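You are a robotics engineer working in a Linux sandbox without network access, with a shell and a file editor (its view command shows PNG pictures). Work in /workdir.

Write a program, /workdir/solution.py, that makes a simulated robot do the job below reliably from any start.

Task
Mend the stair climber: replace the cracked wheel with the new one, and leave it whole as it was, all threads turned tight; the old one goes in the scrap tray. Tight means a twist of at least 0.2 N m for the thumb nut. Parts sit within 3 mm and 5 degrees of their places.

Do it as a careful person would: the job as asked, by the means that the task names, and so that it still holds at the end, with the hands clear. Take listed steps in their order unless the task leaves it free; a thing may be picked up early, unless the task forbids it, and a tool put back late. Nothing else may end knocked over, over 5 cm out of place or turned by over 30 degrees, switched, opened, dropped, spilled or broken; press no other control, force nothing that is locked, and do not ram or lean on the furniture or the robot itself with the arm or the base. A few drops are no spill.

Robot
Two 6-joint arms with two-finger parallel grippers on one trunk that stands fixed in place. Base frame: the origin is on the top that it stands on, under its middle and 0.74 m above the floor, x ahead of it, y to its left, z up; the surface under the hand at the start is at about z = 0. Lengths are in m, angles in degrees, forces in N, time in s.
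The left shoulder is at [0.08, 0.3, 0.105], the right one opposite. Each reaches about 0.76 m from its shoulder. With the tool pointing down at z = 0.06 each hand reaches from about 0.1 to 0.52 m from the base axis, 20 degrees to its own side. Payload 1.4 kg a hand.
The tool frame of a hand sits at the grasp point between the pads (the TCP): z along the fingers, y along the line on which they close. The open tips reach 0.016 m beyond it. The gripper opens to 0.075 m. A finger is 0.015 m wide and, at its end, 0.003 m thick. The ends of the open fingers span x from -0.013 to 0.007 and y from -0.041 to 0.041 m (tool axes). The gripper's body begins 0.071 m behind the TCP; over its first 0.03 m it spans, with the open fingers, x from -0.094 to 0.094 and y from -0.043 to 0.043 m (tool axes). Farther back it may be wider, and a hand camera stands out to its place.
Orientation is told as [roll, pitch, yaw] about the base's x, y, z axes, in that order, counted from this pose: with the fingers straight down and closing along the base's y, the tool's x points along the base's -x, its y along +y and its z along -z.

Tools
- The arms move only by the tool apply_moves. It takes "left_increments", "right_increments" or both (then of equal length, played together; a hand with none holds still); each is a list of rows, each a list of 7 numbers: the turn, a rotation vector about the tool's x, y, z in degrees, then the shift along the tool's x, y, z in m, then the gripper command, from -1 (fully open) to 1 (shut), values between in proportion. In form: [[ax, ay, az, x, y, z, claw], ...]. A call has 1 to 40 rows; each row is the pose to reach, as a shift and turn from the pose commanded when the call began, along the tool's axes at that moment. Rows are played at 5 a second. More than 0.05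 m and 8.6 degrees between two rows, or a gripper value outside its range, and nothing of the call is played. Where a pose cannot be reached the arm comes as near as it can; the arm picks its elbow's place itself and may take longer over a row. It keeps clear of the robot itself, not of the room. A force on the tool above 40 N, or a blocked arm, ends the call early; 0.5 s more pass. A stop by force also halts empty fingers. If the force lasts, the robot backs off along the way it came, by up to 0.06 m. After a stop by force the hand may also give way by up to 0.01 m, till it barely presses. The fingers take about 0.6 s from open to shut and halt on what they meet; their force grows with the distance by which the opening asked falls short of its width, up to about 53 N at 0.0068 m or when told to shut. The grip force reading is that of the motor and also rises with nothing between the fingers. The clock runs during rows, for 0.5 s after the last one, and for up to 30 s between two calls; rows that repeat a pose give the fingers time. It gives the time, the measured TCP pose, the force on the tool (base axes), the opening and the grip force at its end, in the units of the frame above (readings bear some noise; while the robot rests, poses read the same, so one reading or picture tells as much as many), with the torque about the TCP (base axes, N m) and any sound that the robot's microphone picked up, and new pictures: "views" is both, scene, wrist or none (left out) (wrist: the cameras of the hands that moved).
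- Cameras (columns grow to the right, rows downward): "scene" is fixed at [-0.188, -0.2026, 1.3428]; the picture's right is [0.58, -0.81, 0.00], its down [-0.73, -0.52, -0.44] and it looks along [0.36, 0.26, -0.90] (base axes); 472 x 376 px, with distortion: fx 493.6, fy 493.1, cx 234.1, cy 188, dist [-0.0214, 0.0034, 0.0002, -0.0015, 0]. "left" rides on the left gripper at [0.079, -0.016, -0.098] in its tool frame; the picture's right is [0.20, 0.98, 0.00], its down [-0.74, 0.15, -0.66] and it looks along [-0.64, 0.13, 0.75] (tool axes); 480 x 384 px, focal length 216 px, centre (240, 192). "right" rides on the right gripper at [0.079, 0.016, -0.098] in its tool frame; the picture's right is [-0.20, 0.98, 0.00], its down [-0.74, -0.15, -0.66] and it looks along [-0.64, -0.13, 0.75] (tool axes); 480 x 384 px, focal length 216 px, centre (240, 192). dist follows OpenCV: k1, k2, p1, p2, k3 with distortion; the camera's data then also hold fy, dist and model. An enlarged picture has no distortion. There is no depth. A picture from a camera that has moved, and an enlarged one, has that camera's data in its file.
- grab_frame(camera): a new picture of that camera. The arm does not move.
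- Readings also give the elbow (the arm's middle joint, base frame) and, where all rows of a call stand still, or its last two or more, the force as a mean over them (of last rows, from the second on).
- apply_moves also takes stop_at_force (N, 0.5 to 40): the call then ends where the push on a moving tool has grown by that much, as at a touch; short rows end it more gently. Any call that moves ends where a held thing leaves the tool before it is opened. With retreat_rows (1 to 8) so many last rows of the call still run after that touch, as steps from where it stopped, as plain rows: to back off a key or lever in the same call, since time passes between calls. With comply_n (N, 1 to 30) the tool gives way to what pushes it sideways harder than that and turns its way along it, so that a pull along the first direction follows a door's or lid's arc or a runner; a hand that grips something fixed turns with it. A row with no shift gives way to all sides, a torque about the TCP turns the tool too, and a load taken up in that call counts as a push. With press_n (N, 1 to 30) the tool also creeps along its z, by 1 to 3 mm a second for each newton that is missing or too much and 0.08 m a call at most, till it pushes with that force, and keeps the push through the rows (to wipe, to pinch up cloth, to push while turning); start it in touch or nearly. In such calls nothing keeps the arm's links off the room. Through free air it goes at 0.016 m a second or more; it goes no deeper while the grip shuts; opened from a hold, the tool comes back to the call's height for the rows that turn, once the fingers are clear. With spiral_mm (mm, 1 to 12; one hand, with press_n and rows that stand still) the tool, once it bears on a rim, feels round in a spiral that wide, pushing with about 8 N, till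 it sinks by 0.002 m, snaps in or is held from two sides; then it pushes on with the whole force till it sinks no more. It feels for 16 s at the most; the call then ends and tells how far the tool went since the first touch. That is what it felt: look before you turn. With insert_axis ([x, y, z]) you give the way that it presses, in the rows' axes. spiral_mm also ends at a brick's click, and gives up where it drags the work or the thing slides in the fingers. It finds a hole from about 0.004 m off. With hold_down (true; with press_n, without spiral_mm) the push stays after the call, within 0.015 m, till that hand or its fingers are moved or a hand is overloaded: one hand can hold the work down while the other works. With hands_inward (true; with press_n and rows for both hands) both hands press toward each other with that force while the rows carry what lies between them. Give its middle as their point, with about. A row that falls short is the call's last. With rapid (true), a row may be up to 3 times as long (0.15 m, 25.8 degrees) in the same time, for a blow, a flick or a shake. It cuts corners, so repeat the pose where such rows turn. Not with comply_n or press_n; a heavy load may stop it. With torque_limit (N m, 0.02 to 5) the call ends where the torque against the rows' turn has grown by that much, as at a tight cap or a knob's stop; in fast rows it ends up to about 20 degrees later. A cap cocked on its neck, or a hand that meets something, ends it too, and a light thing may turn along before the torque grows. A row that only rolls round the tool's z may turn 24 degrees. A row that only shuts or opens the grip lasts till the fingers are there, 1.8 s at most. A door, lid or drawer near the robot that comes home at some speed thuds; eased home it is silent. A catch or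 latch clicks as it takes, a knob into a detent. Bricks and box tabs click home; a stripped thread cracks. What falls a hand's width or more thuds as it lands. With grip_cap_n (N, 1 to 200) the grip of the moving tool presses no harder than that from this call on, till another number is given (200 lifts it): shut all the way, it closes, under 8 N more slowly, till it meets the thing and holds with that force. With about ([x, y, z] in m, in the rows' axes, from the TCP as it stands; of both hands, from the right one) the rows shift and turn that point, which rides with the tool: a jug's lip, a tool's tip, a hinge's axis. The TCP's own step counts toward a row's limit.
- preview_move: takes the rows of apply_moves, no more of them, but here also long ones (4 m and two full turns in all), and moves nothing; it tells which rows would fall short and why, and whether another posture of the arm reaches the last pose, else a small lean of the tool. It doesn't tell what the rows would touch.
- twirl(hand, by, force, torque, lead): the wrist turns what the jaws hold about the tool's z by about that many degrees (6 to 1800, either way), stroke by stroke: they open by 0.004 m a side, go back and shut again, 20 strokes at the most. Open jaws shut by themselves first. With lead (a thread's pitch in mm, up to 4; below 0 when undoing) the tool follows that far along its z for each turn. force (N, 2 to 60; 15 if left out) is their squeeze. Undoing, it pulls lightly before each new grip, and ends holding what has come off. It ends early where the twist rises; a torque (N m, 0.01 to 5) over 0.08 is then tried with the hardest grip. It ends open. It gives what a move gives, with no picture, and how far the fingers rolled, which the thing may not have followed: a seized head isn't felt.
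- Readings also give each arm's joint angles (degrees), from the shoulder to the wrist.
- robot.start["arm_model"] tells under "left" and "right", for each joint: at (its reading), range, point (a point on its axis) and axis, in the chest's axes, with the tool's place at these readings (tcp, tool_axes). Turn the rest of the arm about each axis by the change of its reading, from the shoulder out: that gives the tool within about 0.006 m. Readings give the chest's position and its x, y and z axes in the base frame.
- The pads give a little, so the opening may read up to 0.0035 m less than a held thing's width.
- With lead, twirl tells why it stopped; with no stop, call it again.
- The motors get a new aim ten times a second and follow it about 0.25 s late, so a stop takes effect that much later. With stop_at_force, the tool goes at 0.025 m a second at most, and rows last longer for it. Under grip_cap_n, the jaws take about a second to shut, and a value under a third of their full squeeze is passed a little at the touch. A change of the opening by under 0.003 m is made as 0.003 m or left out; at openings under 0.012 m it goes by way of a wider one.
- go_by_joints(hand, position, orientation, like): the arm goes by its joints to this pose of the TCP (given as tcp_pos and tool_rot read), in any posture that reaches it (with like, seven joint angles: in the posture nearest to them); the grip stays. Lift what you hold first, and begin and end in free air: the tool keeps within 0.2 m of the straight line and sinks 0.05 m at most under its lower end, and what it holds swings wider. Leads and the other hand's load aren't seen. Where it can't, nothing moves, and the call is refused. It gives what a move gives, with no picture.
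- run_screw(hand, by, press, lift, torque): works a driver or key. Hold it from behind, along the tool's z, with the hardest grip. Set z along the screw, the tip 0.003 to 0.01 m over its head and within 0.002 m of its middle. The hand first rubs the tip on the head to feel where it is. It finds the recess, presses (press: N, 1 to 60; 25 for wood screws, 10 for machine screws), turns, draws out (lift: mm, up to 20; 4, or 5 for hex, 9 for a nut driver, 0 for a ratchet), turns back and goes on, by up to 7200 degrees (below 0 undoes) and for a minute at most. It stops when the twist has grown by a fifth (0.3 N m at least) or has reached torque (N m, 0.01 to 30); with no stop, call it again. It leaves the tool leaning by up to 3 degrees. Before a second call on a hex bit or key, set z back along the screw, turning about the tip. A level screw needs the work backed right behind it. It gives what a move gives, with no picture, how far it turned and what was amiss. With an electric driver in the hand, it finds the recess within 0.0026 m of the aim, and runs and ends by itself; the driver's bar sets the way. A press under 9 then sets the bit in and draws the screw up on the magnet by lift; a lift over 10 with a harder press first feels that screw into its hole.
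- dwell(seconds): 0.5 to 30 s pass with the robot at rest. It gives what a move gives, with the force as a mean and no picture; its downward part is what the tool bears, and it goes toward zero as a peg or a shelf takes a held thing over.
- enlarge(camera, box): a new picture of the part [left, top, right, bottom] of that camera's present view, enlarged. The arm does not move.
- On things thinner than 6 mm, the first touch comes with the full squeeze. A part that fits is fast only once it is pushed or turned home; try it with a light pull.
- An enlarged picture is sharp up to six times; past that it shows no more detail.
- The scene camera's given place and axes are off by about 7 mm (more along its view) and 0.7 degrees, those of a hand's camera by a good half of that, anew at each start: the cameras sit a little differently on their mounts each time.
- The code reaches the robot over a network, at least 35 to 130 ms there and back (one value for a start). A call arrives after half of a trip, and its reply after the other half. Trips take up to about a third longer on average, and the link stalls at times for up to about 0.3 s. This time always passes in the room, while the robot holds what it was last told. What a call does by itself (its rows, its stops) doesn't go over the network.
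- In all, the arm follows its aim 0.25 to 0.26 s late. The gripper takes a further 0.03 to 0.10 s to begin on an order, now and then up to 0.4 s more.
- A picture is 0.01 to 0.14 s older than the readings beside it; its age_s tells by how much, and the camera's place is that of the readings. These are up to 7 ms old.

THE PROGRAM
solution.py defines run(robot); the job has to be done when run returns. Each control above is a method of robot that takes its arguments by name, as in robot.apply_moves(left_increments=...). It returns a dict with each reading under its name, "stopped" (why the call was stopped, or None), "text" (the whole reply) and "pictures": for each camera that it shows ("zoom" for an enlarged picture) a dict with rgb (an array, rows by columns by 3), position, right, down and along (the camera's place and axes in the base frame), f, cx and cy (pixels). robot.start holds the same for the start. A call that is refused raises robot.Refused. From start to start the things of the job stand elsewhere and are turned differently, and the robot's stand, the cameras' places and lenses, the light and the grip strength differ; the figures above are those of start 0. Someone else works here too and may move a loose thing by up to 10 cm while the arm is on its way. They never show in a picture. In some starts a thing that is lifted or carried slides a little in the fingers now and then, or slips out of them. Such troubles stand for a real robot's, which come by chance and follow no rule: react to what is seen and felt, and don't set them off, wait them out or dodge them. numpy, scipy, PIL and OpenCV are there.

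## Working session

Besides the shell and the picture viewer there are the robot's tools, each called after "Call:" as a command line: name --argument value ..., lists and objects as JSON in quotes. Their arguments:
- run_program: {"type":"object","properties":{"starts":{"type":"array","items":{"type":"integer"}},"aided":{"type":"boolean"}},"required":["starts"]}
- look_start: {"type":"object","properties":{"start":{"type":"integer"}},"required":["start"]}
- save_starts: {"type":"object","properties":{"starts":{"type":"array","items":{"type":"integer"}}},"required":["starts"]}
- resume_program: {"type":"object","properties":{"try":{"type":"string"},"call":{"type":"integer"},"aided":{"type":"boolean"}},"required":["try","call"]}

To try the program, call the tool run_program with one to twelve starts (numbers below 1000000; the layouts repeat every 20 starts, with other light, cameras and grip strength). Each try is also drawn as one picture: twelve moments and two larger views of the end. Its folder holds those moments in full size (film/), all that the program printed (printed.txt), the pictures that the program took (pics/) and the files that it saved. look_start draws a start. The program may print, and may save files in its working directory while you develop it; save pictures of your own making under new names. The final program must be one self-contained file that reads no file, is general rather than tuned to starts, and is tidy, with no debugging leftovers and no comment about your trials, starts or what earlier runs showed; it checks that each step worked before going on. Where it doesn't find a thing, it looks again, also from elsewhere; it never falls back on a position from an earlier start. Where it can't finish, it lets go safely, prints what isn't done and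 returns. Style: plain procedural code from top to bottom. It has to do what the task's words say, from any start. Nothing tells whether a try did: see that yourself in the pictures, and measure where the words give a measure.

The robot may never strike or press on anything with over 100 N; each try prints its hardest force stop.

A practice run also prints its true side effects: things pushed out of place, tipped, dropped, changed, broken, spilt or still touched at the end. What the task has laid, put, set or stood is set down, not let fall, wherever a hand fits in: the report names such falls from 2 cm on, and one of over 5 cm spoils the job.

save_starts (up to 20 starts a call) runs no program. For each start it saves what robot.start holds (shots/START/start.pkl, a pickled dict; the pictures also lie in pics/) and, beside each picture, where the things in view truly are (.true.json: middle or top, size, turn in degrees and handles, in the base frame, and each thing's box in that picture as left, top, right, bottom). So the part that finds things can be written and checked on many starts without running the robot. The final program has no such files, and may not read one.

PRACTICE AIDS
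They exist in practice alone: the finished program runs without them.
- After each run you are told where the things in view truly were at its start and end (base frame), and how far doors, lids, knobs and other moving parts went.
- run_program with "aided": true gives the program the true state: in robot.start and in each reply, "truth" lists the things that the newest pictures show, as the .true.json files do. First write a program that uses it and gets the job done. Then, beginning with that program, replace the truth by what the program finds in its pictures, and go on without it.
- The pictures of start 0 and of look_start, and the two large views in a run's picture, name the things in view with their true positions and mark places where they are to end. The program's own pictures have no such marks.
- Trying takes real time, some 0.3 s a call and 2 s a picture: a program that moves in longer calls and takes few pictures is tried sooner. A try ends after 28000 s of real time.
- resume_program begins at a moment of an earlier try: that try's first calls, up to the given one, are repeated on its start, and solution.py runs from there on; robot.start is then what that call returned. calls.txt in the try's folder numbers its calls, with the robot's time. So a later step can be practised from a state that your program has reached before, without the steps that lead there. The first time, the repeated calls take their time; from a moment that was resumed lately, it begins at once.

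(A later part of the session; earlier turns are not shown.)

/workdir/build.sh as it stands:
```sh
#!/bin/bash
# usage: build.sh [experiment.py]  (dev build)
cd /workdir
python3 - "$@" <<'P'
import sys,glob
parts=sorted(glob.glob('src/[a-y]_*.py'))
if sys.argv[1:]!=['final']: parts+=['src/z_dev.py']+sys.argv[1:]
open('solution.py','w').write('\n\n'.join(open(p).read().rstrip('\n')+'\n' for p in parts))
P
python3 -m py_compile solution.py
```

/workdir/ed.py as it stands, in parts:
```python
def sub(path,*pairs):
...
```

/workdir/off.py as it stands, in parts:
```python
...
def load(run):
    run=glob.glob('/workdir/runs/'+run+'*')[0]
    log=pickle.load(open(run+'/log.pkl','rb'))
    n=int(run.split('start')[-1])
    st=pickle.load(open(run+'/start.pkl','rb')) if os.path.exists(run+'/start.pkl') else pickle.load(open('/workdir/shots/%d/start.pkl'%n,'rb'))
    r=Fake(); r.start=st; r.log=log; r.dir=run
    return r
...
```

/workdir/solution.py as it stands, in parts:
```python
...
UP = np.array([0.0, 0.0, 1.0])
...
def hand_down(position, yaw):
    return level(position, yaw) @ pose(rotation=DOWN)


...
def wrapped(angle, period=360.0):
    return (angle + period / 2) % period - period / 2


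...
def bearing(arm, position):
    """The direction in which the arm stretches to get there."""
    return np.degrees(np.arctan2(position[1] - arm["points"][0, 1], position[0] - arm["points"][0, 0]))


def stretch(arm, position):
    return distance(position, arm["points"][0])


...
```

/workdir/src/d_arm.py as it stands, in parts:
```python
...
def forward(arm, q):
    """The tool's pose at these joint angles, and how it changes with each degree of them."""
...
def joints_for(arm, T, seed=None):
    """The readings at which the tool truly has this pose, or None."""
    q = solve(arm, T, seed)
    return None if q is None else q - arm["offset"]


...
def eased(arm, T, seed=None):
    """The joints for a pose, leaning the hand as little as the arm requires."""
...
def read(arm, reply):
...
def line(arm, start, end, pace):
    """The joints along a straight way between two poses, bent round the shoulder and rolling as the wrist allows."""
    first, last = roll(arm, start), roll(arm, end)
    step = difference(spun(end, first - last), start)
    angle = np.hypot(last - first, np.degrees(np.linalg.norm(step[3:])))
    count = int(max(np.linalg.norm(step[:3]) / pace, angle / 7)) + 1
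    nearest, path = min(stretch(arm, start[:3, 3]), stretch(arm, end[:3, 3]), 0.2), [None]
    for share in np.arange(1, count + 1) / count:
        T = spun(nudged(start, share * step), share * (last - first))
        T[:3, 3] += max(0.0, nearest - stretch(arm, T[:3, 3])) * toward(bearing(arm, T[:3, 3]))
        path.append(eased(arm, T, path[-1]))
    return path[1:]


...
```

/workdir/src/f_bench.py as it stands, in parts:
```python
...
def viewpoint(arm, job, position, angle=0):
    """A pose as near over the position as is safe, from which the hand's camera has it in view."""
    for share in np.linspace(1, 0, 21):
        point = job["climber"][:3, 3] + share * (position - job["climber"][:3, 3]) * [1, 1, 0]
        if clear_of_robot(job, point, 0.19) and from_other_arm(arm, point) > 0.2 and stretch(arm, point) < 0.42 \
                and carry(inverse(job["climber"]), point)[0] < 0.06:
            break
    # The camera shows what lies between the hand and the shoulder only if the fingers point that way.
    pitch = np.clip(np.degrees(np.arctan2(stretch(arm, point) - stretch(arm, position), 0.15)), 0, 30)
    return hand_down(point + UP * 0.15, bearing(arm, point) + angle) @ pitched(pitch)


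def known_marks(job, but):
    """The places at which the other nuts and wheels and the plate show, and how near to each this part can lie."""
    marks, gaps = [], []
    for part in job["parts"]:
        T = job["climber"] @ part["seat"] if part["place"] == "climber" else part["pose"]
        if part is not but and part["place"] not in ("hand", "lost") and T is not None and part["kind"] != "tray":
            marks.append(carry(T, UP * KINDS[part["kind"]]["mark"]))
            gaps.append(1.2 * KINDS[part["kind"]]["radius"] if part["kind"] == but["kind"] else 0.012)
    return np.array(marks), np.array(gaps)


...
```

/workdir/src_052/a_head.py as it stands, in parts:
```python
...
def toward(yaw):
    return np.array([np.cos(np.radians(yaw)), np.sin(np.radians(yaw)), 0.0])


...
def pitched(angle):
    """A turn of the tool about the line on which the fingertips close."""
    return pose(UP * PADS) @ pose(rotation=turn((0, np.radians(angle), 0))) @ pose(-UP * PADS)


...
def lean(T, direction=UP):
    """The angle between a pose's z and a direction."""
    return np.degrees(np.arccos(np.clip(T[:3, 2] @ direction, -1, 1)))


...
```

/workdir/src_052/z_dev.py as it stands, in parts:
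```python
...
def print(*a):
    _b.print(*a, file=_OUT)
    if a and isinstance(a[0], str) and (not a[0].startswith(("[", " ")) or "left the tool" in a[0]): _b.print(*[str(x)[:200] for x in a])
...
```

```bash
cd /workdir && grep -n "viewpoint" src/*.py exp/*.py | head; cat src/h_nuts.py; cat ed.py; cat exp/allpics.py; ls runs | tail -12; cat runs/059*/printed.txt | head -20
```

```text
src/f_bench.py:170:def viewpoint(arm, job, position, angle=0):
src/f_bench.py:239:        travel(arm, job, viewpoint(arm, job, place[:3, 3]))
exp/e5.py:16:        travel(arm, job, viewpoint(arm, job["tray"][:3, 3], 0.12))
# ---------------------------------------------------------------- the thumb nuts
# A nut is turned in strokes of the wrist: to a higher yaw undoes it, to a lower one does it up.

def grip_point(job, nut):
    """Where the TCP is when the fingers hold the nut on its seat."""
    return (job["climber"] @ nut["seat"])[:3, 3] + UP * KINDS["nut"]["grip"]


def stroke_ends(arm, point):
    """The lowest and the highest yaw that the wrist can give the hand at this point."""
    facing, ends = bearing(arm, point), []
    for side in (-1, 1):
        angles = [angle for angle in range(116, 40, -2)
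                  if room(arm, joints_for(arm, hand_down(point + UP * 0.02, facing + side * angle))) > 5]
        if not angles:
            raise Trouble("a nut is out of the arm's reach")
        ends.append(facing + side * angles[0])
    return ends


def swing(arm, axis, yaw, heights, pace=20, centre=False, **options):
    """Rolls the hand to a yaw round an upright axis, aiming the TCP through these heights."""
    T = tool(arm)
    first = roll(arm, T)
    off_axis, count, path = (T[:3, 3] - axis) * [1, 1, 0], int(abs(yaw - first) / pace) + 1, [arm["q"]]
    for share in np.arange(1, count + 1) / count:
        angle = share * (yaw - first)
        point = np.r_[axis[:2], np.interp(share, np.linspace(0, 1, len(heights)), heights)]
        point += carry(level((0, 0, 0), angle), off_axis) * (1 - share * centre)
        path.append(eased(arm, hand_down(point, first + angle), path[-1]))
    return follow(arm, path[1:], free=centre, rapid=pace > 7, **options)


def swing_back(arm, job, nut, yaw, height):
    """Opens the fingers and rolls them back round the nut, clear over the plate, for a new stroke."""
    goal = hand_down(grip_point(job, nut) + UP * height, yaw)
    swing(arm, goal[:3, 3], yaw, goal[2, 3] + np.array([0.006, 0.006, 0.006, 0.005, 0.001]), centre=True,
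          opening=KINDS["nut"]["width"] + FINGER_ROOM)
    align(arm, job)
    if (abs(carry(inverse(goal), tool(arm)[:3, 3])) > [0.0035, 0.005, 0.0035]).any():
        move(arm, raised(tool(arm), 0.018), 0.006, free=False)
        come_round(arm, job, nut, goal)


def come_round(arm, job, nut, goal):
    """Brings the open fingers down round a nut on its stud."""
    travel(arm, job, raised(goal, 0.022), KINDS["nut"]["width"] + FINGER_ROOM)
    if not (see(arm, job, nut) and straddle(arm, job, nut, goal)):
        raise Trouble("the fingers don't get round a nut")


def grips_nut(arm):
    return arm["opening"] > KINDS["nut"]["width"] - 0.004


def stayed_on_stud(arm, job, nut):
    """Looks whether a nut that has left the fingers close to its stud sits on it, and how high."""
    point = grip_point(job, nut)
    if distance(tool(arm)[:3, 3], point) > 0.04:
        return False
    move(arm, raised(tool(arm), 0.025), 0.006, free=False, opening=KINDS["nut"]["width"] + FINGER_ROOM)
    travel(arm, job, hand_down(point + UP * 0.025, heading(tool(arm))))
    seen = nut_height(arm, job, nut, 0.004) if align(arm, job) else None
    nut["rise"] = np.clip(seen or 0.0, 0.0, THREAD_LENGTH)
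    return seen is not None


def comes_off(arm):
    """Shuts the fingers on a nut and pulls lightly. True if the hand rises, as no thread holds it back."""
    before = tool(arm)[2, 3]
    for _ in range(2):
        move(arm, raised(tool(arm), 0.008), 0.004, free=False, opening=0.0)
    return tool(arm)[2, 3] - before > 0.0045


def undo(arm, job, nut):
    """Unscrews a nut, pulling lightly, till it comes away in the fingers."""
    point, height, last_turn = grip_point(job, nut), nut["rise"], THREAD_LENGTH - THREAD_PITCH / 2
    low, high = stroke_ends(arm, point)
    come_round(arm, job, nut, hand_down(point + UP * height, low))
    nut["seated"] = False
    for _ in range(24):
        z, before = point[2] + height, tool(arm)[2, 3]
        # A nut that has barely caught its thread binds if it is turned back without a pull.
        free = height > last_turn and comes_off(arm)
        if not free:
            swing(arm, point, high, [z + 0.009] if height > last_turn else (z, z + 0.006), opening=0.0)
            height = min(height + THREAD_PITCH * (high - low) / 360, THREAD_LENGTH)
            free = grips_nut(arm) and (height > last_turn or tool(arm)[2, 3] > before + 0.003) and comes_off(arm)
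        if not grips_nut(arm):
            raise Slipped
        if free:
            nut["pose"] = level(tool(arm)[:3, 3] - UP * KINDS["nut"]["grip"], heading(tool(arm)) + 15)
            hold(arm, nut)
            see_grasp(arm)
            return
        swing_back(arm, job, nut, low, height)
    raise Trouble("a nut doesn't come off")


def start_thread(arm, job):
    """Sets the held nut on its stud and turns it till it holds against a light pull."""
    nut = arm["held"]
    point = grip_point(job, nut)
    low, high = stroke_ends(arm, point)
    for _ in range(10):
        straighten(arm, job, ASKEW)
        goal = line_up(arm, job, STUD_TOP + 0.003 - NUT_SEAT, high, 0.00045)
        z = goal[2, 3] + THREAD_LENGTH
        sink(arm, tool(arm)[2, 3] - z + 0.004)
        align(arm, job)
        if tool(arm)[2, 3] < z + 0.0018:
            swing(arm, point, low, (z - 0.004, z - 0.004), pace=10)
            if not comes_off(arm):
                let_go(arm, "climber")
                return
        move(arm, raised(tool(arm), 0.01), 0.004, free=False)
        see_grasp(arm)
    raise Trouble("a nut doesn't catch its thread")


def twist(arm):
    return arm["reply"][arm["side"] + "_moment"][2]


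def wring(arm, point, low, torque):
    """Turns a nut that bears on its seat in small steps. True once the wrist feels this torque."""
    for _ in range(12):
        yaw = roll(arm, tool(arm)) - 8
        if yaw < low or not grips_nut(arm):
            break
        swing(arm, point, yaw, [tool(arm)[2, 3]], pace=4)
        if twist(arm) > torque and grips_nut(arm):
            return True
    return False


def tighten(arm, job, nut):
    """Runs a started nut down and turns it tight. False if it binds or stays above its seat."""
    point = grip_point(job, nut)
    low, high = stroke_ends(arm, point)
    height, friction, tight = THREAD_LENGTH - THREAD_PITCH * (high - low) / 360, [0.05], False
    for _ in range(18):
        swing_back(arm, job, nut, high, height)
        seen = nut_height(arm, job, nut, height)
        height = max(0.0, height if seen is None else seen)
        stroke = THREAD_PITCH * (high - low) / 360
        brisk = seen is not None and height > stroke + 0.0003
        heights = point[2] + np.array([height, max(0.0, height - stroke)])
        if swing(arm, point, low, heights, pace=20 if brisk else 6, opening=0.0, torque_limit=0.3):
            drag = min(np.median(friction), 0.2)
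            tight = wring(arm, point, low, TIGHT + drag)
            nut["twist"] = twist(arm) - drag
        else:
            friction.append(twist(arm))
            height = heights[1] - point[2]
        if tight or not grips_nut(arm):
            break
    relax(arm)
    grip(arm, KINDS["nut"]["width"] + FINGER_ROOM)
    align(arm, job)
    seen = nut_height(arm, job, nut, 0.0)
    move(arm, raised(tool(arm), 0.025), 0.008, free=False)
    nut["rise"] = np.clip(height if seen is None else seen, 0.0, THREAD_LENGTH)
    nut["seated"] = tight and nut["rise"] < 0.0015
    return nut["seated"]


def screw_on(arm, job, nut):
    for _ in range(3):
        with_part(arm, job, nut, lambda: start_thread(arm, job))
        if tighten(arm, job, nut):
            return
    raise Trouble("a nut doesn't go tight on its seat")
def sub(path,*pairs):
    s=open(path).read()
    for a,b in pairs:
        if isinstance(a,tuple):
            i=s.index(a[0]); j=s.index(a[1],i) if a[1] else len(s); s=s[:i]+b+s[j:]
        else:
            assert s.count(a)==1,(path,a,s.count(a)); s=s.replace(a,b)
    open(path,'w').write(s)
import sys,glob,os,cv2,numpy as np
run,a,b=sys.argv[1],int(sys.argv[2]),int(sys.argv[3])
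fs=sorted(glob.glob('/workdir/runs/'+run+'/pics/*_zoom.png'),key=lambda f:int(os.path.basename(f).split('_')[0]))[a:b]
ims=[]
for f in fs:
    im=cv2.resize(cv2.imread(f),(160,128),interpolation=cv2.INTER_AREA)
    cv2.putText(im,os.path.basename(f).split('_')[0],(2,11),0,0.4,(0,255,255),1); ims.append(im)
n=12
ims+=[ims[0]*0]*(-len(ims)%n)
cv2.imwrite(sys.argv[4],np.vstack([np.hstack(ims[i:i+n]) for i in range(0,len(ims),n)]))
print(len(fs))
053_start236
053_start237
053_start238
053_start239
054_start223
054_start237
054_start238
055_start237
056_start237
057_start237
058_start237
059_start237
Stopped: Trouble("the new wheel can't be found within reach")
```

```bash
cd /workdir && python3 - <<'P'
from ed import sub
sub('src/f_bench.py',
 ('def viewpoint(arm, job, position, angle=0):','def viewpoint(arm, job, position):'),
 (('    # The camera shows what lies between the hand','\n\n\ndef known_marks'),
 '''    facing = bearing(arm, point)
    if stretch(arm, position) < stretch(arm, point) - 0.03:
        # The camera looks ahead, so what lies nearer the shoulder shows only to a hand that is turned aside.
        facing += np.copysign(85, wrapped(bearing(arm, position) - facing))
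    return hand_down(point + UP * 0.15, facing)'''))
P
sed -n 168,184p src/f_bench.py; ls exp; cat exp/full.py; cat runs/059*/solution.py | tail -20; head -5 runs/059*/calls.txt
```

```text
def viewpoint(arm, job, position):
    """A pose as near over the position as is safe, from which the hand's camera has it in view."""
    for share in np.linspace(1, 0, 21):
        point = job["climber"][:3, 3] + share * (position - job["climber"][:3, 3]) * [1, 1, 0]
        if clear_of_robot(job, point, 0.19) and from_other_arm(arm, point) > 0.2 and stretch(arm, point) < 0.42 \
                and carry(inverse(job["climber"]), point)[0] < 0.06:
            break
    facing = bearing(arm, point)
    if stretch(arm, position) < stretch(arm, point) - 0.03:
        # The camera looks ahead, so what lies nearer the shoulder shows only to a hand that is turned aside.
        facing += np.copysign(85, wrapped(bearing(arm, position) - facing))
    return hand_down(point + UP * 0.15, facing)


def known_marks(job, but):
allpics.py
common.py
drop.py
e1.py
e2.py
e3.py
e4.py
e5.py
e6.py
e7.py
e8.py
full.py
moved.py
near.py
nutlib.py
slip.py
srch.py
survey.py
tray_off.py
tray_off2.py
x.py
_run, _make_job = run, make_job
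def make_job(robot):
    _JOB[0] = _make_job(robot); return _JOB[0]
_with_part = with_part
def with_part(arm, job, part, step):
    if _LOG[-1][0] == "apply_moves": checkpoint("%d" % _N[0], job=job, arm=arm)
    return _with_part(arm, job, part, step)
def run(robot):
    try: _run(Spy(robot))
    finally: dump()
    st = restore(ck, robot)
    job, arm = st["job"], st["arm"]; _JOB[0] = job
    read(arm, robot.start); arm["aim"] = arm["q"]
    spare = job["spare"]
    try:
        take(arm, job, spare)
        for p, belief in cases:
            if not plant(arm, job, spare, p): continue
            spare["pose"] = level((*belief, 0)); n = _N[0]
            print("LIES", truth("wheel")[:1])
            with_part(arm, job, spare, lambda: straighten(arm, job, ASKEW))
            print("GOT", p, "calls", _N[0] - n, "lean %.1f" % lean(arm["grasp"], -UP), truth("wheel")[:1])
        with_part(arm, job, spare, lambda: put_on(arm, job))
        print("DONE", truth("wheel"))
    except (Trouble, Slipped) as t: print("Stopped:", repr(t))
    finally: dump()


def run(robot):
    trial(robot, "/workdir/runs/054_start237/ck_228.pkl", [((0.142, -0.3), (0.19, -0.24)), ((0.133, -0.28), (0.175, -0.24)), ((0.133, -0.335), (0.175, -0.24)), ((0.1, -0.155), (0.14, -0.205)), ((0.05, -0.12), (0.12, -0.16))])
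1 2.0 s apply_moves
2 3.2 s apply_moves
3 3.2 s enlarge
4 6.7 s apply_moves
5 6.8 s enlarge
```

```bash
cd /workdir && ./build.sh exp/near.py exp/x.py && ls runs/053_start237 | head; sed -n 212,220p runs/053_start237/calls.txt; sed -n 225,231p runs/054_start237/calls.txt; wc -l runs/059_start237/calls.txt runs/056_start237/calls.txt; head -5 runs/059_start237/log.txt; tail -15 runs/056_start237/solution.py
```

```text
calls.txt
film
film.png
pics
printed.txt
solution.py
212 433.1 s apply_moves
213 433.2 s enlarge
214 435.3 s apply_moves
215 436.2 s preview_move
216 440.3 s apply_moves
217 440.3 s enlarge
218 444.3 s apply_moves
219 444.4 s enlarge
220 444.6 s enlarge
225 450.0 s apply_moves
226 451.0 s apply_moves
227 451.1 s enlarge
228 453.0 s apply_moves
229 454.1 s preview_move
230 458.2 s apply_moves
231 458.2 s enlarge
  441 runs/059_start237/calls.txt
  258 runs/056_start237/calls.txt
  699 total
[228 t3] >> take new wheel
   [229 preview_move] every row is in reach
[230 t5]   travel   | tcp [ 185.18 -203.42   65.99] yaw 36.9 lean 1.5 w 40.9 F [-1.1, -2.6, -0.9] Mz 0.05 
[231 t6]       fit 0.05 [-1.91 -3.76 -0.62] [ 0.21 -0.99  0.01]
[231 t6]   see new wheel False | tcp [ 185.18 -203.42   65.99] yaw 36.9 lean 1.5 w 40.9 F [-1.1, -2.6, -0.9] Mz 0.05 
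for _n in _BEFORE | _AFTER:
    if _n in globals(): _wrap(_n)


def run(robot):
    robot = Spy(robot)
    st = restore("/workdir/runs/054_start237/ck_228.pkl", robot)
    job, arm = st["job"], st["arm"]; _JOB[0] = job
    read(arm, robot.start); arm["aim"] = arm["q"]
    spare = job["spare"]
    try:
        with_part(arm, job, spare, lambda: put_on(arm, job))
        print("DONE", truth("wheel"))
    except (Trouble, Slipped) as t: print("Stopped:", repr(t))
    finally: dump()
```

Call:
resume_program --try "053_start237" --call 216 --aided true

```text
start 237: the program ran to its end; ended at 546 s after 85 calls; force stops 0; side effects: none; picture: runs/060_start237/film.png
truly, at the start (base frame, m): wheel middle [0.194, -0.204, 0.02], turned 72.0 degrees; wheel middle [0.389, -0.09, 0.045], turned -90.0 degrees; wheel middle [0.308, -0.043, 0.045], turned -90.0 degrees; star plate middle [0.348, -0.09, 0.08], turned -90.0 degrees; thumb nut middle [0.389, -0.09, 0.078], turned -90.0 degrees; thumb nut middle [0.308, -0.043, 0.078], turned -90.0 degrees; thumb nut middle [0.308, -0.137, 0.078], turned -90.0 degrees; cracked wheel middle [0.308, -0.137, 0.045], turned -90.0 degrees; scrap tray top [0.33, -0.425, 0.004], turned -90.0 degrees; scrap tray middle [0.33, -0.425, 0.018], turned -90.0 degrees; stock carton middle [0.475, 0.475, 0.025], turned -91.0 degrees; stock carton middle [0.285, 0.475, 0.025], turned -89.0 degrees; leaflet middle [0.558, -0.088, 0.133], turned -87.0 degrees; stock carton middle [0.665, 0.475, 0.025], turned -89.0 degrees; stock carton middle [0.475, -0.655, 0.025], turned -89.0 degrees; stock carton middle [0.285, -0.655, 0.025], turned -91.0 degrees
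truly, at the end (base frame, m): wheel middle [0.151, -0.298, 0.02], turned -31.0 degrees; wheel middle [0.389, -0.09, 0.045], turned -90.0 degrees; wheel middle [0.308, -0.043, 0.045], turned -90.0 degrees; star plate middle [0.167, -0.064, 0.014], turned -59.0 degrees; thumb nut middle [0.301, -0.266, 0.008], turned -99.0 degrees; thumb nut middle [0.384, -0.259, 0.008], turned -107.0 degrees; thumb nut middle [0.235, 0.017, 0.008], turned -2.0 degrees; cracked wheel middle [0.329, -0.425, 0.024], turned -151.0 degrees; stock carton middle [0.475, 0.475, 0.025], turned -91.0 degrees; scrap tray middle [0.33, -0.425, 0.018], turned -90.0 degrees; stock carton middle [0.285, 0.475, 0.025], turned -89.0 degrees; stock carton middle [0.665, 0.475, 0.025], turned -89.0 degrees; stock carton middle [0.285, -0.655, 0.025], turned -91.0 degrees; leaflet middle [0.558, -0.088, 0.133], turned -87.0 degrees
PLANT (0.142, -0.3) pitch -15 lean 15
Stopped: Trouble("a place is out of the arm's reach")
```

```bash
cd /workdir && grep -v "      fit" runs/060_start237/log.txt | cut -c1-260
```

```text
[228 t3] >> take new wheel
   [229 preview_move] every row is in reach
[230 t6]   travel   | tcp [ 185.57 -203.41   65.98] yaw 36.9 lean 1.4 w 40.9 F [-1.2, -2.6, -0.9] Mz 0.05 
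[231 t7]   see new wheel False | tcp [ 185.57 -203.41   65.98] yaw 36.9 lean 1.4 w 40.9 F [-1.2, -2.6, -0.9] Mz 0.05 
[231 t7] >> search new wheel
[232 t11]   travel   | tcp [ 213.15 -179.84  145.78] yaw -47.4 lean 0.6 w 40.9 F [2.5, 1.1, 1.6] Mz 0.03 
[234 t15]       fallen [ 139.55 -258.59    0.  ] best 0.80 [ 139.61 -257.29    0.9 ] lean 0 all 0:0.80 0:0.78 0:0.78 0:0.77 0:0.76 0:0.75 level 0.80
[234 t15]   make_out new wheel [ 139.67 -257.29   20.9 ] lean 0 
   [235 preview_move] right hand would fall short: row 12 (row 12: the arm would meet the robot's body; short by 0.07 m and 0.0 degrees; no clear posture reaches the last pose from here; it does with the tool turned by [-29.0, 9.0, -1.0] degrees about the base
   [236 preview_move] right hand would fall short: row 12 (row 12: the arm would meet the robot's body; short by 0.07 m and 0.0 degrees; no clear posture reaches the last pose from here; it does with the tool turned by [-29.0, 9.0, -1.0] degrees about the base
   [237 preview_move] right hand would fall short: row 17 (row 17: the arm would meet the robot's body; short by 0.057 m and 0.0 degrees; no clear posture reaches the last pose from here; it does with the tool turned by [-7.0, 29.0, 0.0] degrees about the base
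   [238 preview_move] every row is in reach
[239 t22]   travel   | tcp [ 138.87 -253.59   67.25] yaw -2.4 lean 0.8 w 40.9 F [-0.6, 0.8, 1.5] Mz -0.04 
[240 t23]   see new wheel True | tcp [ 138.87 -253.59   67.25] yaw -2.4 lean 0.8 w 40.9 F [-0.6, 0.8, 1.5] Mz -0.04 
[242 t28]   settle   | tcp [ 141.44 -255.34   63.43] yaw -1.9 lean 0.0 w 40.9 F [1.4, -0.9, 1.0] Mz -0.01 
[243 t29]   see new wheel True | tcp [ 141.44 -255.34   63.43] yaw -1.9 lean 0.0 w 40.9 F [1.4, -0.9, 1.0] Mz -0.01 
[245 t32]   see new wheel True | tcp [ 137.73 -254.46   48.83] yaw -1.7 lean 0.6 w 40.9 F [0.5, -0.3, 5.5] Mz 0.03 
[245 t32]   straddle new wheel True | tcp [ 137.73 -254.46   48.83] yaw -1.7 lean 0.6 w 40.9 F [0.5, -0.3, 5.5] Mz 0.03 
[246 t34]   close_on new wheel True | tcp [ 137.63 -254.67   48.93] yaw -1.7 lean 0.6 w 23.0 F [-0.4, -0.2, 5.9] Mz 0.03 
[248 t38]   see_grasp  True g [-1.77  0.11 48.93] tilt [-0.11 -0.36] | tcp [ 135.27 -254.08   61.36] yaw -1.5 lean 0.2 w 23.0 F [-0.1, -0.4, -2.5] Mz 0.01 TRUE [('wheel', (0.145, -0.254, 0.032), 57.0, 1)]
   [249 preview_move] right hand would fall short: row 3 (row 3: the arm would meet the robot's body; short by 0.079 m and 0.0 degrees; no clear posture reaches the last pose from here; it does with the tool turned by [-21.0, 21.0, -1.0] degrees about the base
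   [250 preview_move] right hand would fall short: row 3 (row 3: the arm would meet the robot's body; short by 0.079 m and 0.0 degrees; no clear posture reaches the last pose from here; it does with the tool turned by [-21.0, 21.0, -1.0] degrees about the base
   [251 preview_move] right hand would fall short: row 6 (row 6: the arm would meet the robot's body; short by 0.044 m and 0.0 degrees; no clear posture reaches the last pose from here; it does with the tool turned by [-13.0, 7.0, -1.0] degrees about the base 
   [252 preview_move] right hand would fall short: row 6 (row 6: the arm would meet the robot's body; short by 0.044 m and 0.0 degrees; no clear posture reaches the last pose from here; it does with the tool turned by [-13.0, 7.0, -1.0] degrees about the base 
   [253 preview_move] right hand would fall short: row 2, 3, 4, 5, 6 (row 2: the arm would meet the robot's body; short by 0.006 m and 2.0 degrees; no clear posture reaches the last pose from here; it does with the tool turned by [26.0, 15.0, 1.0] degrees abou
   [254 preview_move] right hand would fall short: row 2, 3, 4, 5, 6 (row 2: the arm would meet the robot's body; short by 0.006 m and 2.0 degrees; no clear posture reaches the last pose from here; it does with the tool turned by [26.0, 15.0, 1.0] degrees abou
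   [255 preview_move] right hand would fall short: row 10 (row 10: the arm would meet the robot's body; short by 0.066 m and 0.0 degrees; no clear posture reaches the last pose from here; it does with the tool turned by [-15.0, 26.0, -1.0] degrees about the ba
   [256 preview_move] right hand would fall short: row 10 (row 10: the arm would meet the robot's body; short by 0.066 m and 0.0 degrees; no clear posture reaches the last pose from here; it does with the tool turned by [-15.0, 26.0, -1.0] degrees about the ba
   [257 preview_move] right hand would fall short: row 2, 3, 4, 5, 6, 7, 8, 9, 10 (row 2: the arm would meet the robot's body; short by 0.004 m and 3.0 degrees; no clear posture reaches the last pose from here; it does with the tool turned by [-8.0, 29.0, 0.0]
   [258 preview_move] right hand would fall short: row 2, 3, 4, 5, 6, 7, 8, 9, 10 (row 2: the arm would meet the robot's body; short by 0.004 m and 3.0 degrees; no clear posture reaches the last pose from here; it does with the tool turned by [-8.0, 29.0, 0.0]
   [259 preview_move] right hand would fall short: row 4 (row 4: the arm would meet the robot's body; short by 0.068 m and 5.0 degrees; no clear posture reaches the last pose from here; it does with the tool turned by [-29.0, 0.0, 6.0] degrees about the base a
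   [260 preview_move] right hand would fall short: row 3, 4 (row 3: the arm would meet the robot's body; short by 0.01 m and 2.0 degrees; no clear posture reaches the last pose from here)
   [261 preview_move] right hand would fall short: row 6 (row 6: the arm would meet the robot's body; short by 0.067 m and 0.0 degrees; no clear posture reaches the last pose from here; it does with the tool turned by [-7.0, 29.0, -6.0] degrees about the base 
   [262 preview_move] right hand would fall short: row 2, 3, 4, 5, 6 (row 2: the arm would meet the robot's body; short by 0.011 m and 4.0 degrees; no clear posture reaches the last pose from here)
   [263 preview_move] right hand would fall short: row 3, 4, 5, 6 (row 3: the arm would meet the robot's body; short by 0.014 m and 7.0 degrees; no clear posture reaches the last pose from here; it does with the tool turned by [-15.0, 26.0, -1.0] degrees about
   [264 preview_move] every row is in reach
PLANT (0.142, -0.3) pitch -15 lean 15
[264 t47] >> park 
   [265 preview_move] every row is in reach
[266 t54]   travel   | tcp [142.95  62.96 100.53] yaw 76.3 lean 1.7 w 23.0 F [1.8, 0.4, -0.1] Mz 0.0 TRUE [('wheel', (0.153, 0.062, 0.066), 135.0, 1)]
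[267 t55]   spot_is_bare  True | tcp [142.95  62.96 100.53] yaw 76.3 lean 1.7 w 23.0 F [1.8, 0.4, -0.1] Mz 0.0 
[267 t55] >> set_down 
[268 t56]   see_grasp  True g [-1.94  0.07 49.09] tilt [-0.01 -0.28] | tcp [142.95  62.96 100.53] yaw 76.3 lean 1.7 w 23.0 F [1.8, 0.4, -0.1] Mz 0.0 
[269 t58]   travel   | tcp [146.93  60.44  61.19] yaw 76.7 lean 0.8 w 23.0 F [-0.8, -1.2, 0.3] Mz -0.02 TRUE [('wheel', (0.156, 0.059, 0.028), 135.0, 1)]
[270 t60]   lower  9.34 | tcp [146.24  61.92  53.27] yaw 76.8 lean 0.8 w 23.0 F [0.8, 1.6, 7.8] Mz -0.03 TRUE [('wheel', (0.156, 0.06, 0.02), 135.0, 1)]
[272 t62]   let_go   | tcp [146.85  61.41  54.05] yaw 76.8 lean 1.1 w 40.9 F [0.4, 0.3, -0.8] Mz -0.02 
[273 t63]   see new wheel True | tcp [146.85  61.41  54.05] yaw 76.8 lean 1.1 w 40.9 F [0.4, 0.3, -0.8] Mz -0.02 
[274 t65] >> take new wheel
   [275 preview_move] every row is in reach
[276 t68]   travel   | tcp [141.27  70.48  71.76] yaw 134.7 lean 15.3 w 40.9 F [-0.1, 1.7, 0.9] Mz 0.01 TRUE [('wheel', (0.156, 0.06, 0.02), 135.0, 0)]
[277 t69]   see new wheel True | tcp [141.27  70.48  71.76] yaw 134.7 lean 15.3 w 40.9 F [-0.1, 1.7, 0.9] Mz 0.01 
[279 t72]   settle   | tcp [140.86  68.85  67.03] yaw 136.1 lean 15.0 w 40.9 F [1.1, -1.0, 1.4] Mz 0.02 
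[280 t73]   see new wheel True | tcp [140.86  68.85  67.03] yaw 136.1 lean 15.0 w 40.9 F [1.1, -1.0, 1.4] Mz 0.02 
[282 t76]   see new wheel True | tcp [142.99  64.43  56.25] yaw 135.9 lean 15.2 w 40.9 F [-2.4, 4.6, 3.7] Mz -0.04 
[284 t79]   settle   | tcp [143.2   66.85  65.7 ] yaw 136.0 lean 14.9 w 40.9 F [0.8, 1.4, 1.2] Mz 0.04 
[285 t80]   see new wheel True | tcp [143.2   66.85  65.7 ] yaw 136.0 lean 14.9 w 40.9 F [0.8, 1.4, 1.2] Mz 0.04 
[287 t83]   see new wheel True | tcp [143.58  66.32  56.98] yaw 135.9 lean 14.8 w 40.9 F [0.9, 2.4, 1.3] Mz 0.01 
[290 t88]   settle   | tcp [141.33  66.55  65.74] yaw 136.0 lean 15.0 w 40.9 F [-0.1, 0.5, 2.0] Mz 0.01 
[291 t89]   see new wheel True | tcp [141.33  66.55  65.74] yaw 136.0 lean 15.0 w 40.9 F [-0.1, 0.5, 2.0] Mz 0.01 
[293 t91]   see new wheel True | tcp [144.66  65.53  56.21] yaw 136.2 lean 15.0 w 40.9 F [-1.8, 5.8, 5.3] Mz 0.02 
[296 t97]   settle   | tcp [142.8   66.16  68.35] yaw 136.1 lean 15.1 w 40.9 F [-0.7, 0.2, 2.0] Mz 0.05 
[297 t98]   see new wheel True | tcp [142.8   66.16  68.35] yaw 136.1 lean 15.1 w 40.9 F [-0.7, 0.2, 2.0] Mz 0.05 
[299 t101]   see new wheel True | tcp [144.07  64.34  56.54] yaw 135.9 lean 15.2 w 41.2 F [-0.7, 5.3, 3.4] Mz 0.03 
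[302 t107]   settle   | tcp [142.51  67.46  64.09] yaw 136.0 lean 15.3 w 40.9 F [0.5, -1.1, 0.9] Mz 0.02 
[303 t108]   see new wheel True | tcp [142.51  67.46  64.09] yaw 136.0 lean 15.3 w 40.9 F [0.5, -1.1, 0.9] Mz 0.02 
[305 t110]   see new wheel True | tcp [144.95  65.55  56.49] yaw 135.7 lean 15.3 w 40.9 F [-2.0, 4.7, 2.1] Mz -0.01 
[305 t110]   straddle new wheel True | tcp [144.95  65.55  56.49] yaw 135.7 lean 15.3 w 40.9 F [-2.0, 4.7, 2.1] Mz -0.01 
[306 t111]   close_on new wheel True | tcp [145.36  65.85  56.83] yaw 136.0 lean 15.2 w 23.0 F [-1.8, 4.9, 2.4] Mz -0.03 
[308 t114]   see_grasp  True g [-8.79  0.2  50.19] tilt [16.23 -0.71] | tcp [145.27  66.57  66.15] yaw 136.1 lean 15.4 w 23.0 F [0.5, -1.4, -3.1] Mz 0.05 TRUE [('wheel', (0.157, 0.06, 0.029), 135.0, 1)]
[309 t125]   travel   | tcp [ 146.69 -300.6    63.81] yaw -30.0 lean 15.3 w 23.0 F [-1.0, 0.3, 0.7] Mz 0.01 TRUE [('wheel', (0.154, -0.299, 0.033), -31.0, 2)]
[310 t127]   lower  7.24 | tcp [ 144.88 -301.43   50.33] yaw -30.1 lean 15.3 w 23.0 F [2.8, -0.6, 13.4] Mz 0.02 TRUE [('wheel', (0.151, -0.298, 0.02), -31.0, 2)]
[312 t131]   let_go   | tcp [ 144.22 -301.1    51.27] yaw -30.2 lean 15.6 w 40.9 F [0.8, 0.8, 0.0] Mz -0.01 TRUE [('wheel', (0.151, -0.298, 0.02), -31.0, 0)]
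Stopped: Trouble("a place is out of the arm's reach")
```

```bash
cd /workdir && cat > tmp/lim.py <<'P'
import sys,pickle,numpy as np,glob
src='\n'.join(open(p).read() for p in sorted(glob.glob('/workdir/src/[a-y]_*.py')))
exec(src)
np.set_printoptions(precision=1,suppress=True,linewidth=200)
n,st=pickle.load(open('/workdir/runs/054_start237/ck_228.pkl','rb'))
arm=st['arm']; print(arm['range'].T, arm['offset'], arm['points'])
for r in (0.075,0.085,0.095,0.11,0.13):
  for pitch in (0,15,28):
    out=[]
    for z in (0.05,0.08,0.11,0.15):
        T=hand_down(arm['points'][0]*[1,1,0]+[r,0,z],-30)@pitched(pitch)
        q=joints_for(arm,T)
        try: e=eased(arm,T); l='%.0f'%lean(forward(arm,e+arm['offset'])[0],-UP)
        except Trouble: l='X'
        out.append('%s %s'%(None if q is None else q[:5],l))
    print(r,pitch,*out,sep=' | ')
P
python3 tmp/lim.py; tail -3 runs/060_start237/calls.txt
```

```text
[[-148.  -88.   38.  -88.    2. -118.]
 [ 173.  118.  175.   88.  178.  118.]] [-0.2 -0.1  0.2  1.8 -0.9 -0.2] [[ 0.1 -0.3  0.1]
 [ 0.1 -0.3  0.1]
 [ 0.2 -0.3  0.3]
 [ 0.4 -0.3  0.4]
 [ 0.5 -0.3  0.3]
 [ 0.4 -0.3  0.3]]
0.075 | 0 | [-10.8 -36.  146.   68.   90.9] 0 | [-10.8 -36.4 139.3  75.1  90.9] 0 | [-10.8 -35.8 132.3  81.6  90.9] 0 | [-10.8 -34.  122.3  89.7  90.9] 15
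0.075 | 15 | [-16.1 -17.6 141.2  69.   87.4] 15 | [-16.1 -19.8 135.5  76.9  87.4] 15 | [-16.1 -20.9 129.3  84.2  87.4] 15 | [-16.1 -20.9 120.2  93.3  87.4] X
0.075 | 28 | [-18.5  -2.4 136.6  71.3  85.6] 28 | [-18.5  -5.8 132.1  79.3  85.6] 28 | [-18.5  -8.2 126.9  86.8  85.6] 25 | [-18.5  -9.8 119.1  96.3  85.6] X
0.085 | 0 | [-10.  -33.1 144.8  66.3  90.9] 0 | [-10.  -33.8 138.3  73.5  90.9] 0 | [-10.  -33.4 131.3  80.1  90.9] 0 | [-10.  -31.8 121.4  88.4  90.9] 8
0.085 | 15 | [-15.2 -15.2 139.5  68.2  87.1] 15 | [-15.2 -17.4 133.9  76.   87.1] 15 | [-15.2 -18.6 127.8  83.3  87.1] 15 | [-15.2 -18.8 118.8  92.5  87.1] 15
0.085 | 28 | [-17.6  -0.4 134.6  71.2  85.2] 28 | [-17.6  -3.7 130.2  79.   85.2] 28 | [-17.6  -6.  125.1  86.4  85.2] 26 | [-17.6  -7.7 117.3  95.9  85.2] X
0.095 | 0 | [ -9.2 -30.3 143.6  64.7  90.9] 0 | [ -9.2 -31.2 137.1  72.   90.9] 0 | [ -9.2 -31.  130.3  78.8  90.9] 0 | [ -9.2 -29.6 120.4  87.2  90.9] 4
0.095 | 15 | [-14.3 -12.8 137.8  67.5  86.9] 15 | [-14.3 -15.1 132.3  75.3  86.9] 15 | [-14.3 -16.3 126.3  82.6  86.9] 15 | [-14.3 -16.6 117.4  91.7  86.9] 9
0.095 | 28 | [-16.8   1.7 132.6  71.2  84.8] 28 | [-16.8  -1.6 128.2  78.8  84.8] 28 | [-16.8  -3.9 123.2  86.2  84.8] 27 | [-16.8  -5.6 115.5  95.6  84.8] 17
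0.11 | 0 | [ -8.3 -26.2 141.6  62.7  90.9] 0 | [ -8.3 -27.4 135.3  70.1  90.9] 0 | [ -8.3 -27.5 128.5  77.   90.9] 0 | [ -8.3 -26.4 118.8  85.6  90.9] 0
0.11 | 15 | [-13.2  -9.3 135.1  66.7  86.6] 15 | [-13.2 -11.7 129.7  74.3  86.6] 15 | [-13.2 -13.  123.8  81.6  86.6] 15 | [-13.2 -13.4 115.   90.8  86.6] 7
0.11 | 28 | [-15.7   4.7 129.4  71.3  84.3] 28 | [-15.7   1.5 125.1  78.7  84.3] 28 | [-15.7  -0.8 120.2  85.9  84.3] 28 | [-15.7  -2.5 112.6  95.2  84.3] 13
0.13 | 0 | [ -7.3 -21.  138.6  60.4  90.9] 0 | [ -7.3 -22.4 132.5  67.9  90.9] 0 | [ -7.3 -22.8 125.9  74.9  90.9] 0 | [ -7.3 -22.  116.3  83.7  90.9] 0
0.13 | 15 | [-11.9  -4.9 131.2  66.   86.3] 15 | [-11.9  -7.2 126.1  73.4  86.3] 15 | [-11.9  -8.6 120.3  80.6  86.3] 15 | [-11.9  -9.1 111.6  89.8  86.3] 9
0.13 | 28 | [-14.4   8.6 124.9  71.7  83.7] 28 | [-14.4   5.5 120.8  78.9  83.7] 28 | [-14.4   3.3 115.9  85.9  83.7] 28 | [-14.4   1.7 108.4  95.1  83.7] 13
299 543.7 s apply_moves
300 544.6 s apply_moves
301 546.4 s apply_moves
```

```bash
cd /workdir && python3 - <<'P'
from ed import sub
sub('src/d_arm.py',
 ('''        T[:3, 3] += max(0.0, nearest - stretch(arm, T[:3, 3])) * toward(bearing(arm, T[:3, 3]))
''','''        # The higher the hand is, the less near to the shoulder the wrist lets it come.
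        T[:3, 3] += max(0.0, max(nearest, T[2, 3] - 0.04) - stretch(arm, T[:3, 3])) * toward(bearing(arm, T[:3, 3]))
'''))
P
./build.sh exp/near.py exp/x.py
```

```text
(no output)
```

Call:
resume_program --try "053_start237" --call 216 --aided true

```text
start 237: the program ran to its end; ended at 1021 s after 498 calls; force stops 0; side effects: none; picture: runs/061_start237/film.png
truly, at the start (base frame, m): wheel middle [0.194, -0.204, 0.02], turned 72.0 degrees; wheel middle [0.389, -0.09, 0.045], turned -90.0 degrees; wheel middle [0.308, -0.043, 0.045], turned -90.0 degrees; star plate middle [0.348, -0.09, 0.08], turned -90.0 degrees; thumb nut middle [0.389, -0.09, 0.078], turned -90.0 degrees; thumb nut middle [0.308, -0.043, 0.078], turned -90.0 degrees; thumb nut middle [0.308, -0.137, 0.078], turned -90.0 degrees; cracked wheel middle [0.308, -0.137, 0.045], turned -90.0 degrees; scrap tray top [0.33, -0.425, 0.004], turned -90.0 degrees; scrap tray middle [0.33, -0.425, 0.018], turned -90.0 degrees; stock carton middle [0.475, 0.475, 0.025], turned -91.0 degrees; stock carton middle [0.285, 0.475, 0.025], turned -89.0 degrees; leaflet middle [0.558, -0.088, 0.133], turned -87.0 degrees; stock carton middle [0.665, 0.475, 0.025], turned -89.0 degrees; stock carton middle [0.475, -0.655, 0.025], turned -89.0 degrees; stock carton middle [0.285, -0.655, 0.025], turned -91.0 degrees
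truly, at the end (base frame, m): wheel middle [0.308, -0.137, 0.045], turned -13.0 degrees; wheel middle [0.389, -0.09, 0.045], turned -90.0 degrees; wheel middle [0.308, -0.043, 0.045], turned -90.0 degrees; star plate middle [0.167, -0.064, 0.014], turned -59.0 degrees; thumb nut middle [0.301, -0.266, 0.008], turned -99.0 degrees; thumb nut middle [0.384, -0.259, 0.008], turned -107.0 degrees; thumb nut middle [0.235, 0.017, 0.008], turned -2.0 degrees; cracked wheel middle [0.329, -0.425, 0.024], turned -151.0 degrees; scrap tray top [0.33, -0.425, 0.004], turned -90.0 degrees; stock carton middle [0.475, 0.475, 0.025], turned -91.0 degrees; stock carton middle [0.285, 0.475, 0.025], turned -89.0 degrees; leaflet middle [0.558, -0.088, 0.133], turned -87.0 degrees; scrap tray middle [0.33, -0.425, 0.018], turned -90.0 degrees; stock carton middle [0.665, 0.475, 0.025], turned -89.0 degrees
PLANT (0.142, -0.3) pitch -15 lean 15
LIES [([0.153, -0.299, 0.02], -31.0, 0)]
GOT (0.142, -0.3) calls 67 lean 0.4 [([0.159, 0.065, 0.032], 107.0, 1)]
PLANT (0.133, -0.28) pitch -15 lean 15
LIES [([0.148, -0.262, 0.02], 48.0, 0)]
GOT (0.133, -0.28) calls 30 lean 0.6 [([0.149, -0.262, 0.033], 48.0, 1)]
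PLANT (0.133, -0.335) pitch -15 lean 15
LIES [([0.139, -0.256, 0.02], -20.0, 0)]
GOT (0.133, -0.335) calls 71 lean 0.1 [([0.156, 0.061, 0.027], 29.0, 1)]
PLANT (0.1, -0.155) pitch 0 lean 0
LIES [([0.102, -0.16, 0.02], -2.0, 0)]
GOT (0.1, -0.155) calls 30 lean 0.1 [([0.102, -0.161, 0.034], -2.0, 1)]
PLANT (0.05, -0.12) pitch 0 lean 0
LIES [([0.06, -0.125, 0.02], 45.0, 0)]
GOT (0.05, -0.12) calls 33 lean 0.3 [([0.06, -0.125, 0.034], 45.0, 1)]
DONE [([0.308, -0.137, 0.045], -13.0, 0), ([0.389, -0.09, 0.045], -90.0, 0), ([0.308, -0.043, 0.045], -90.0, 0)]
```

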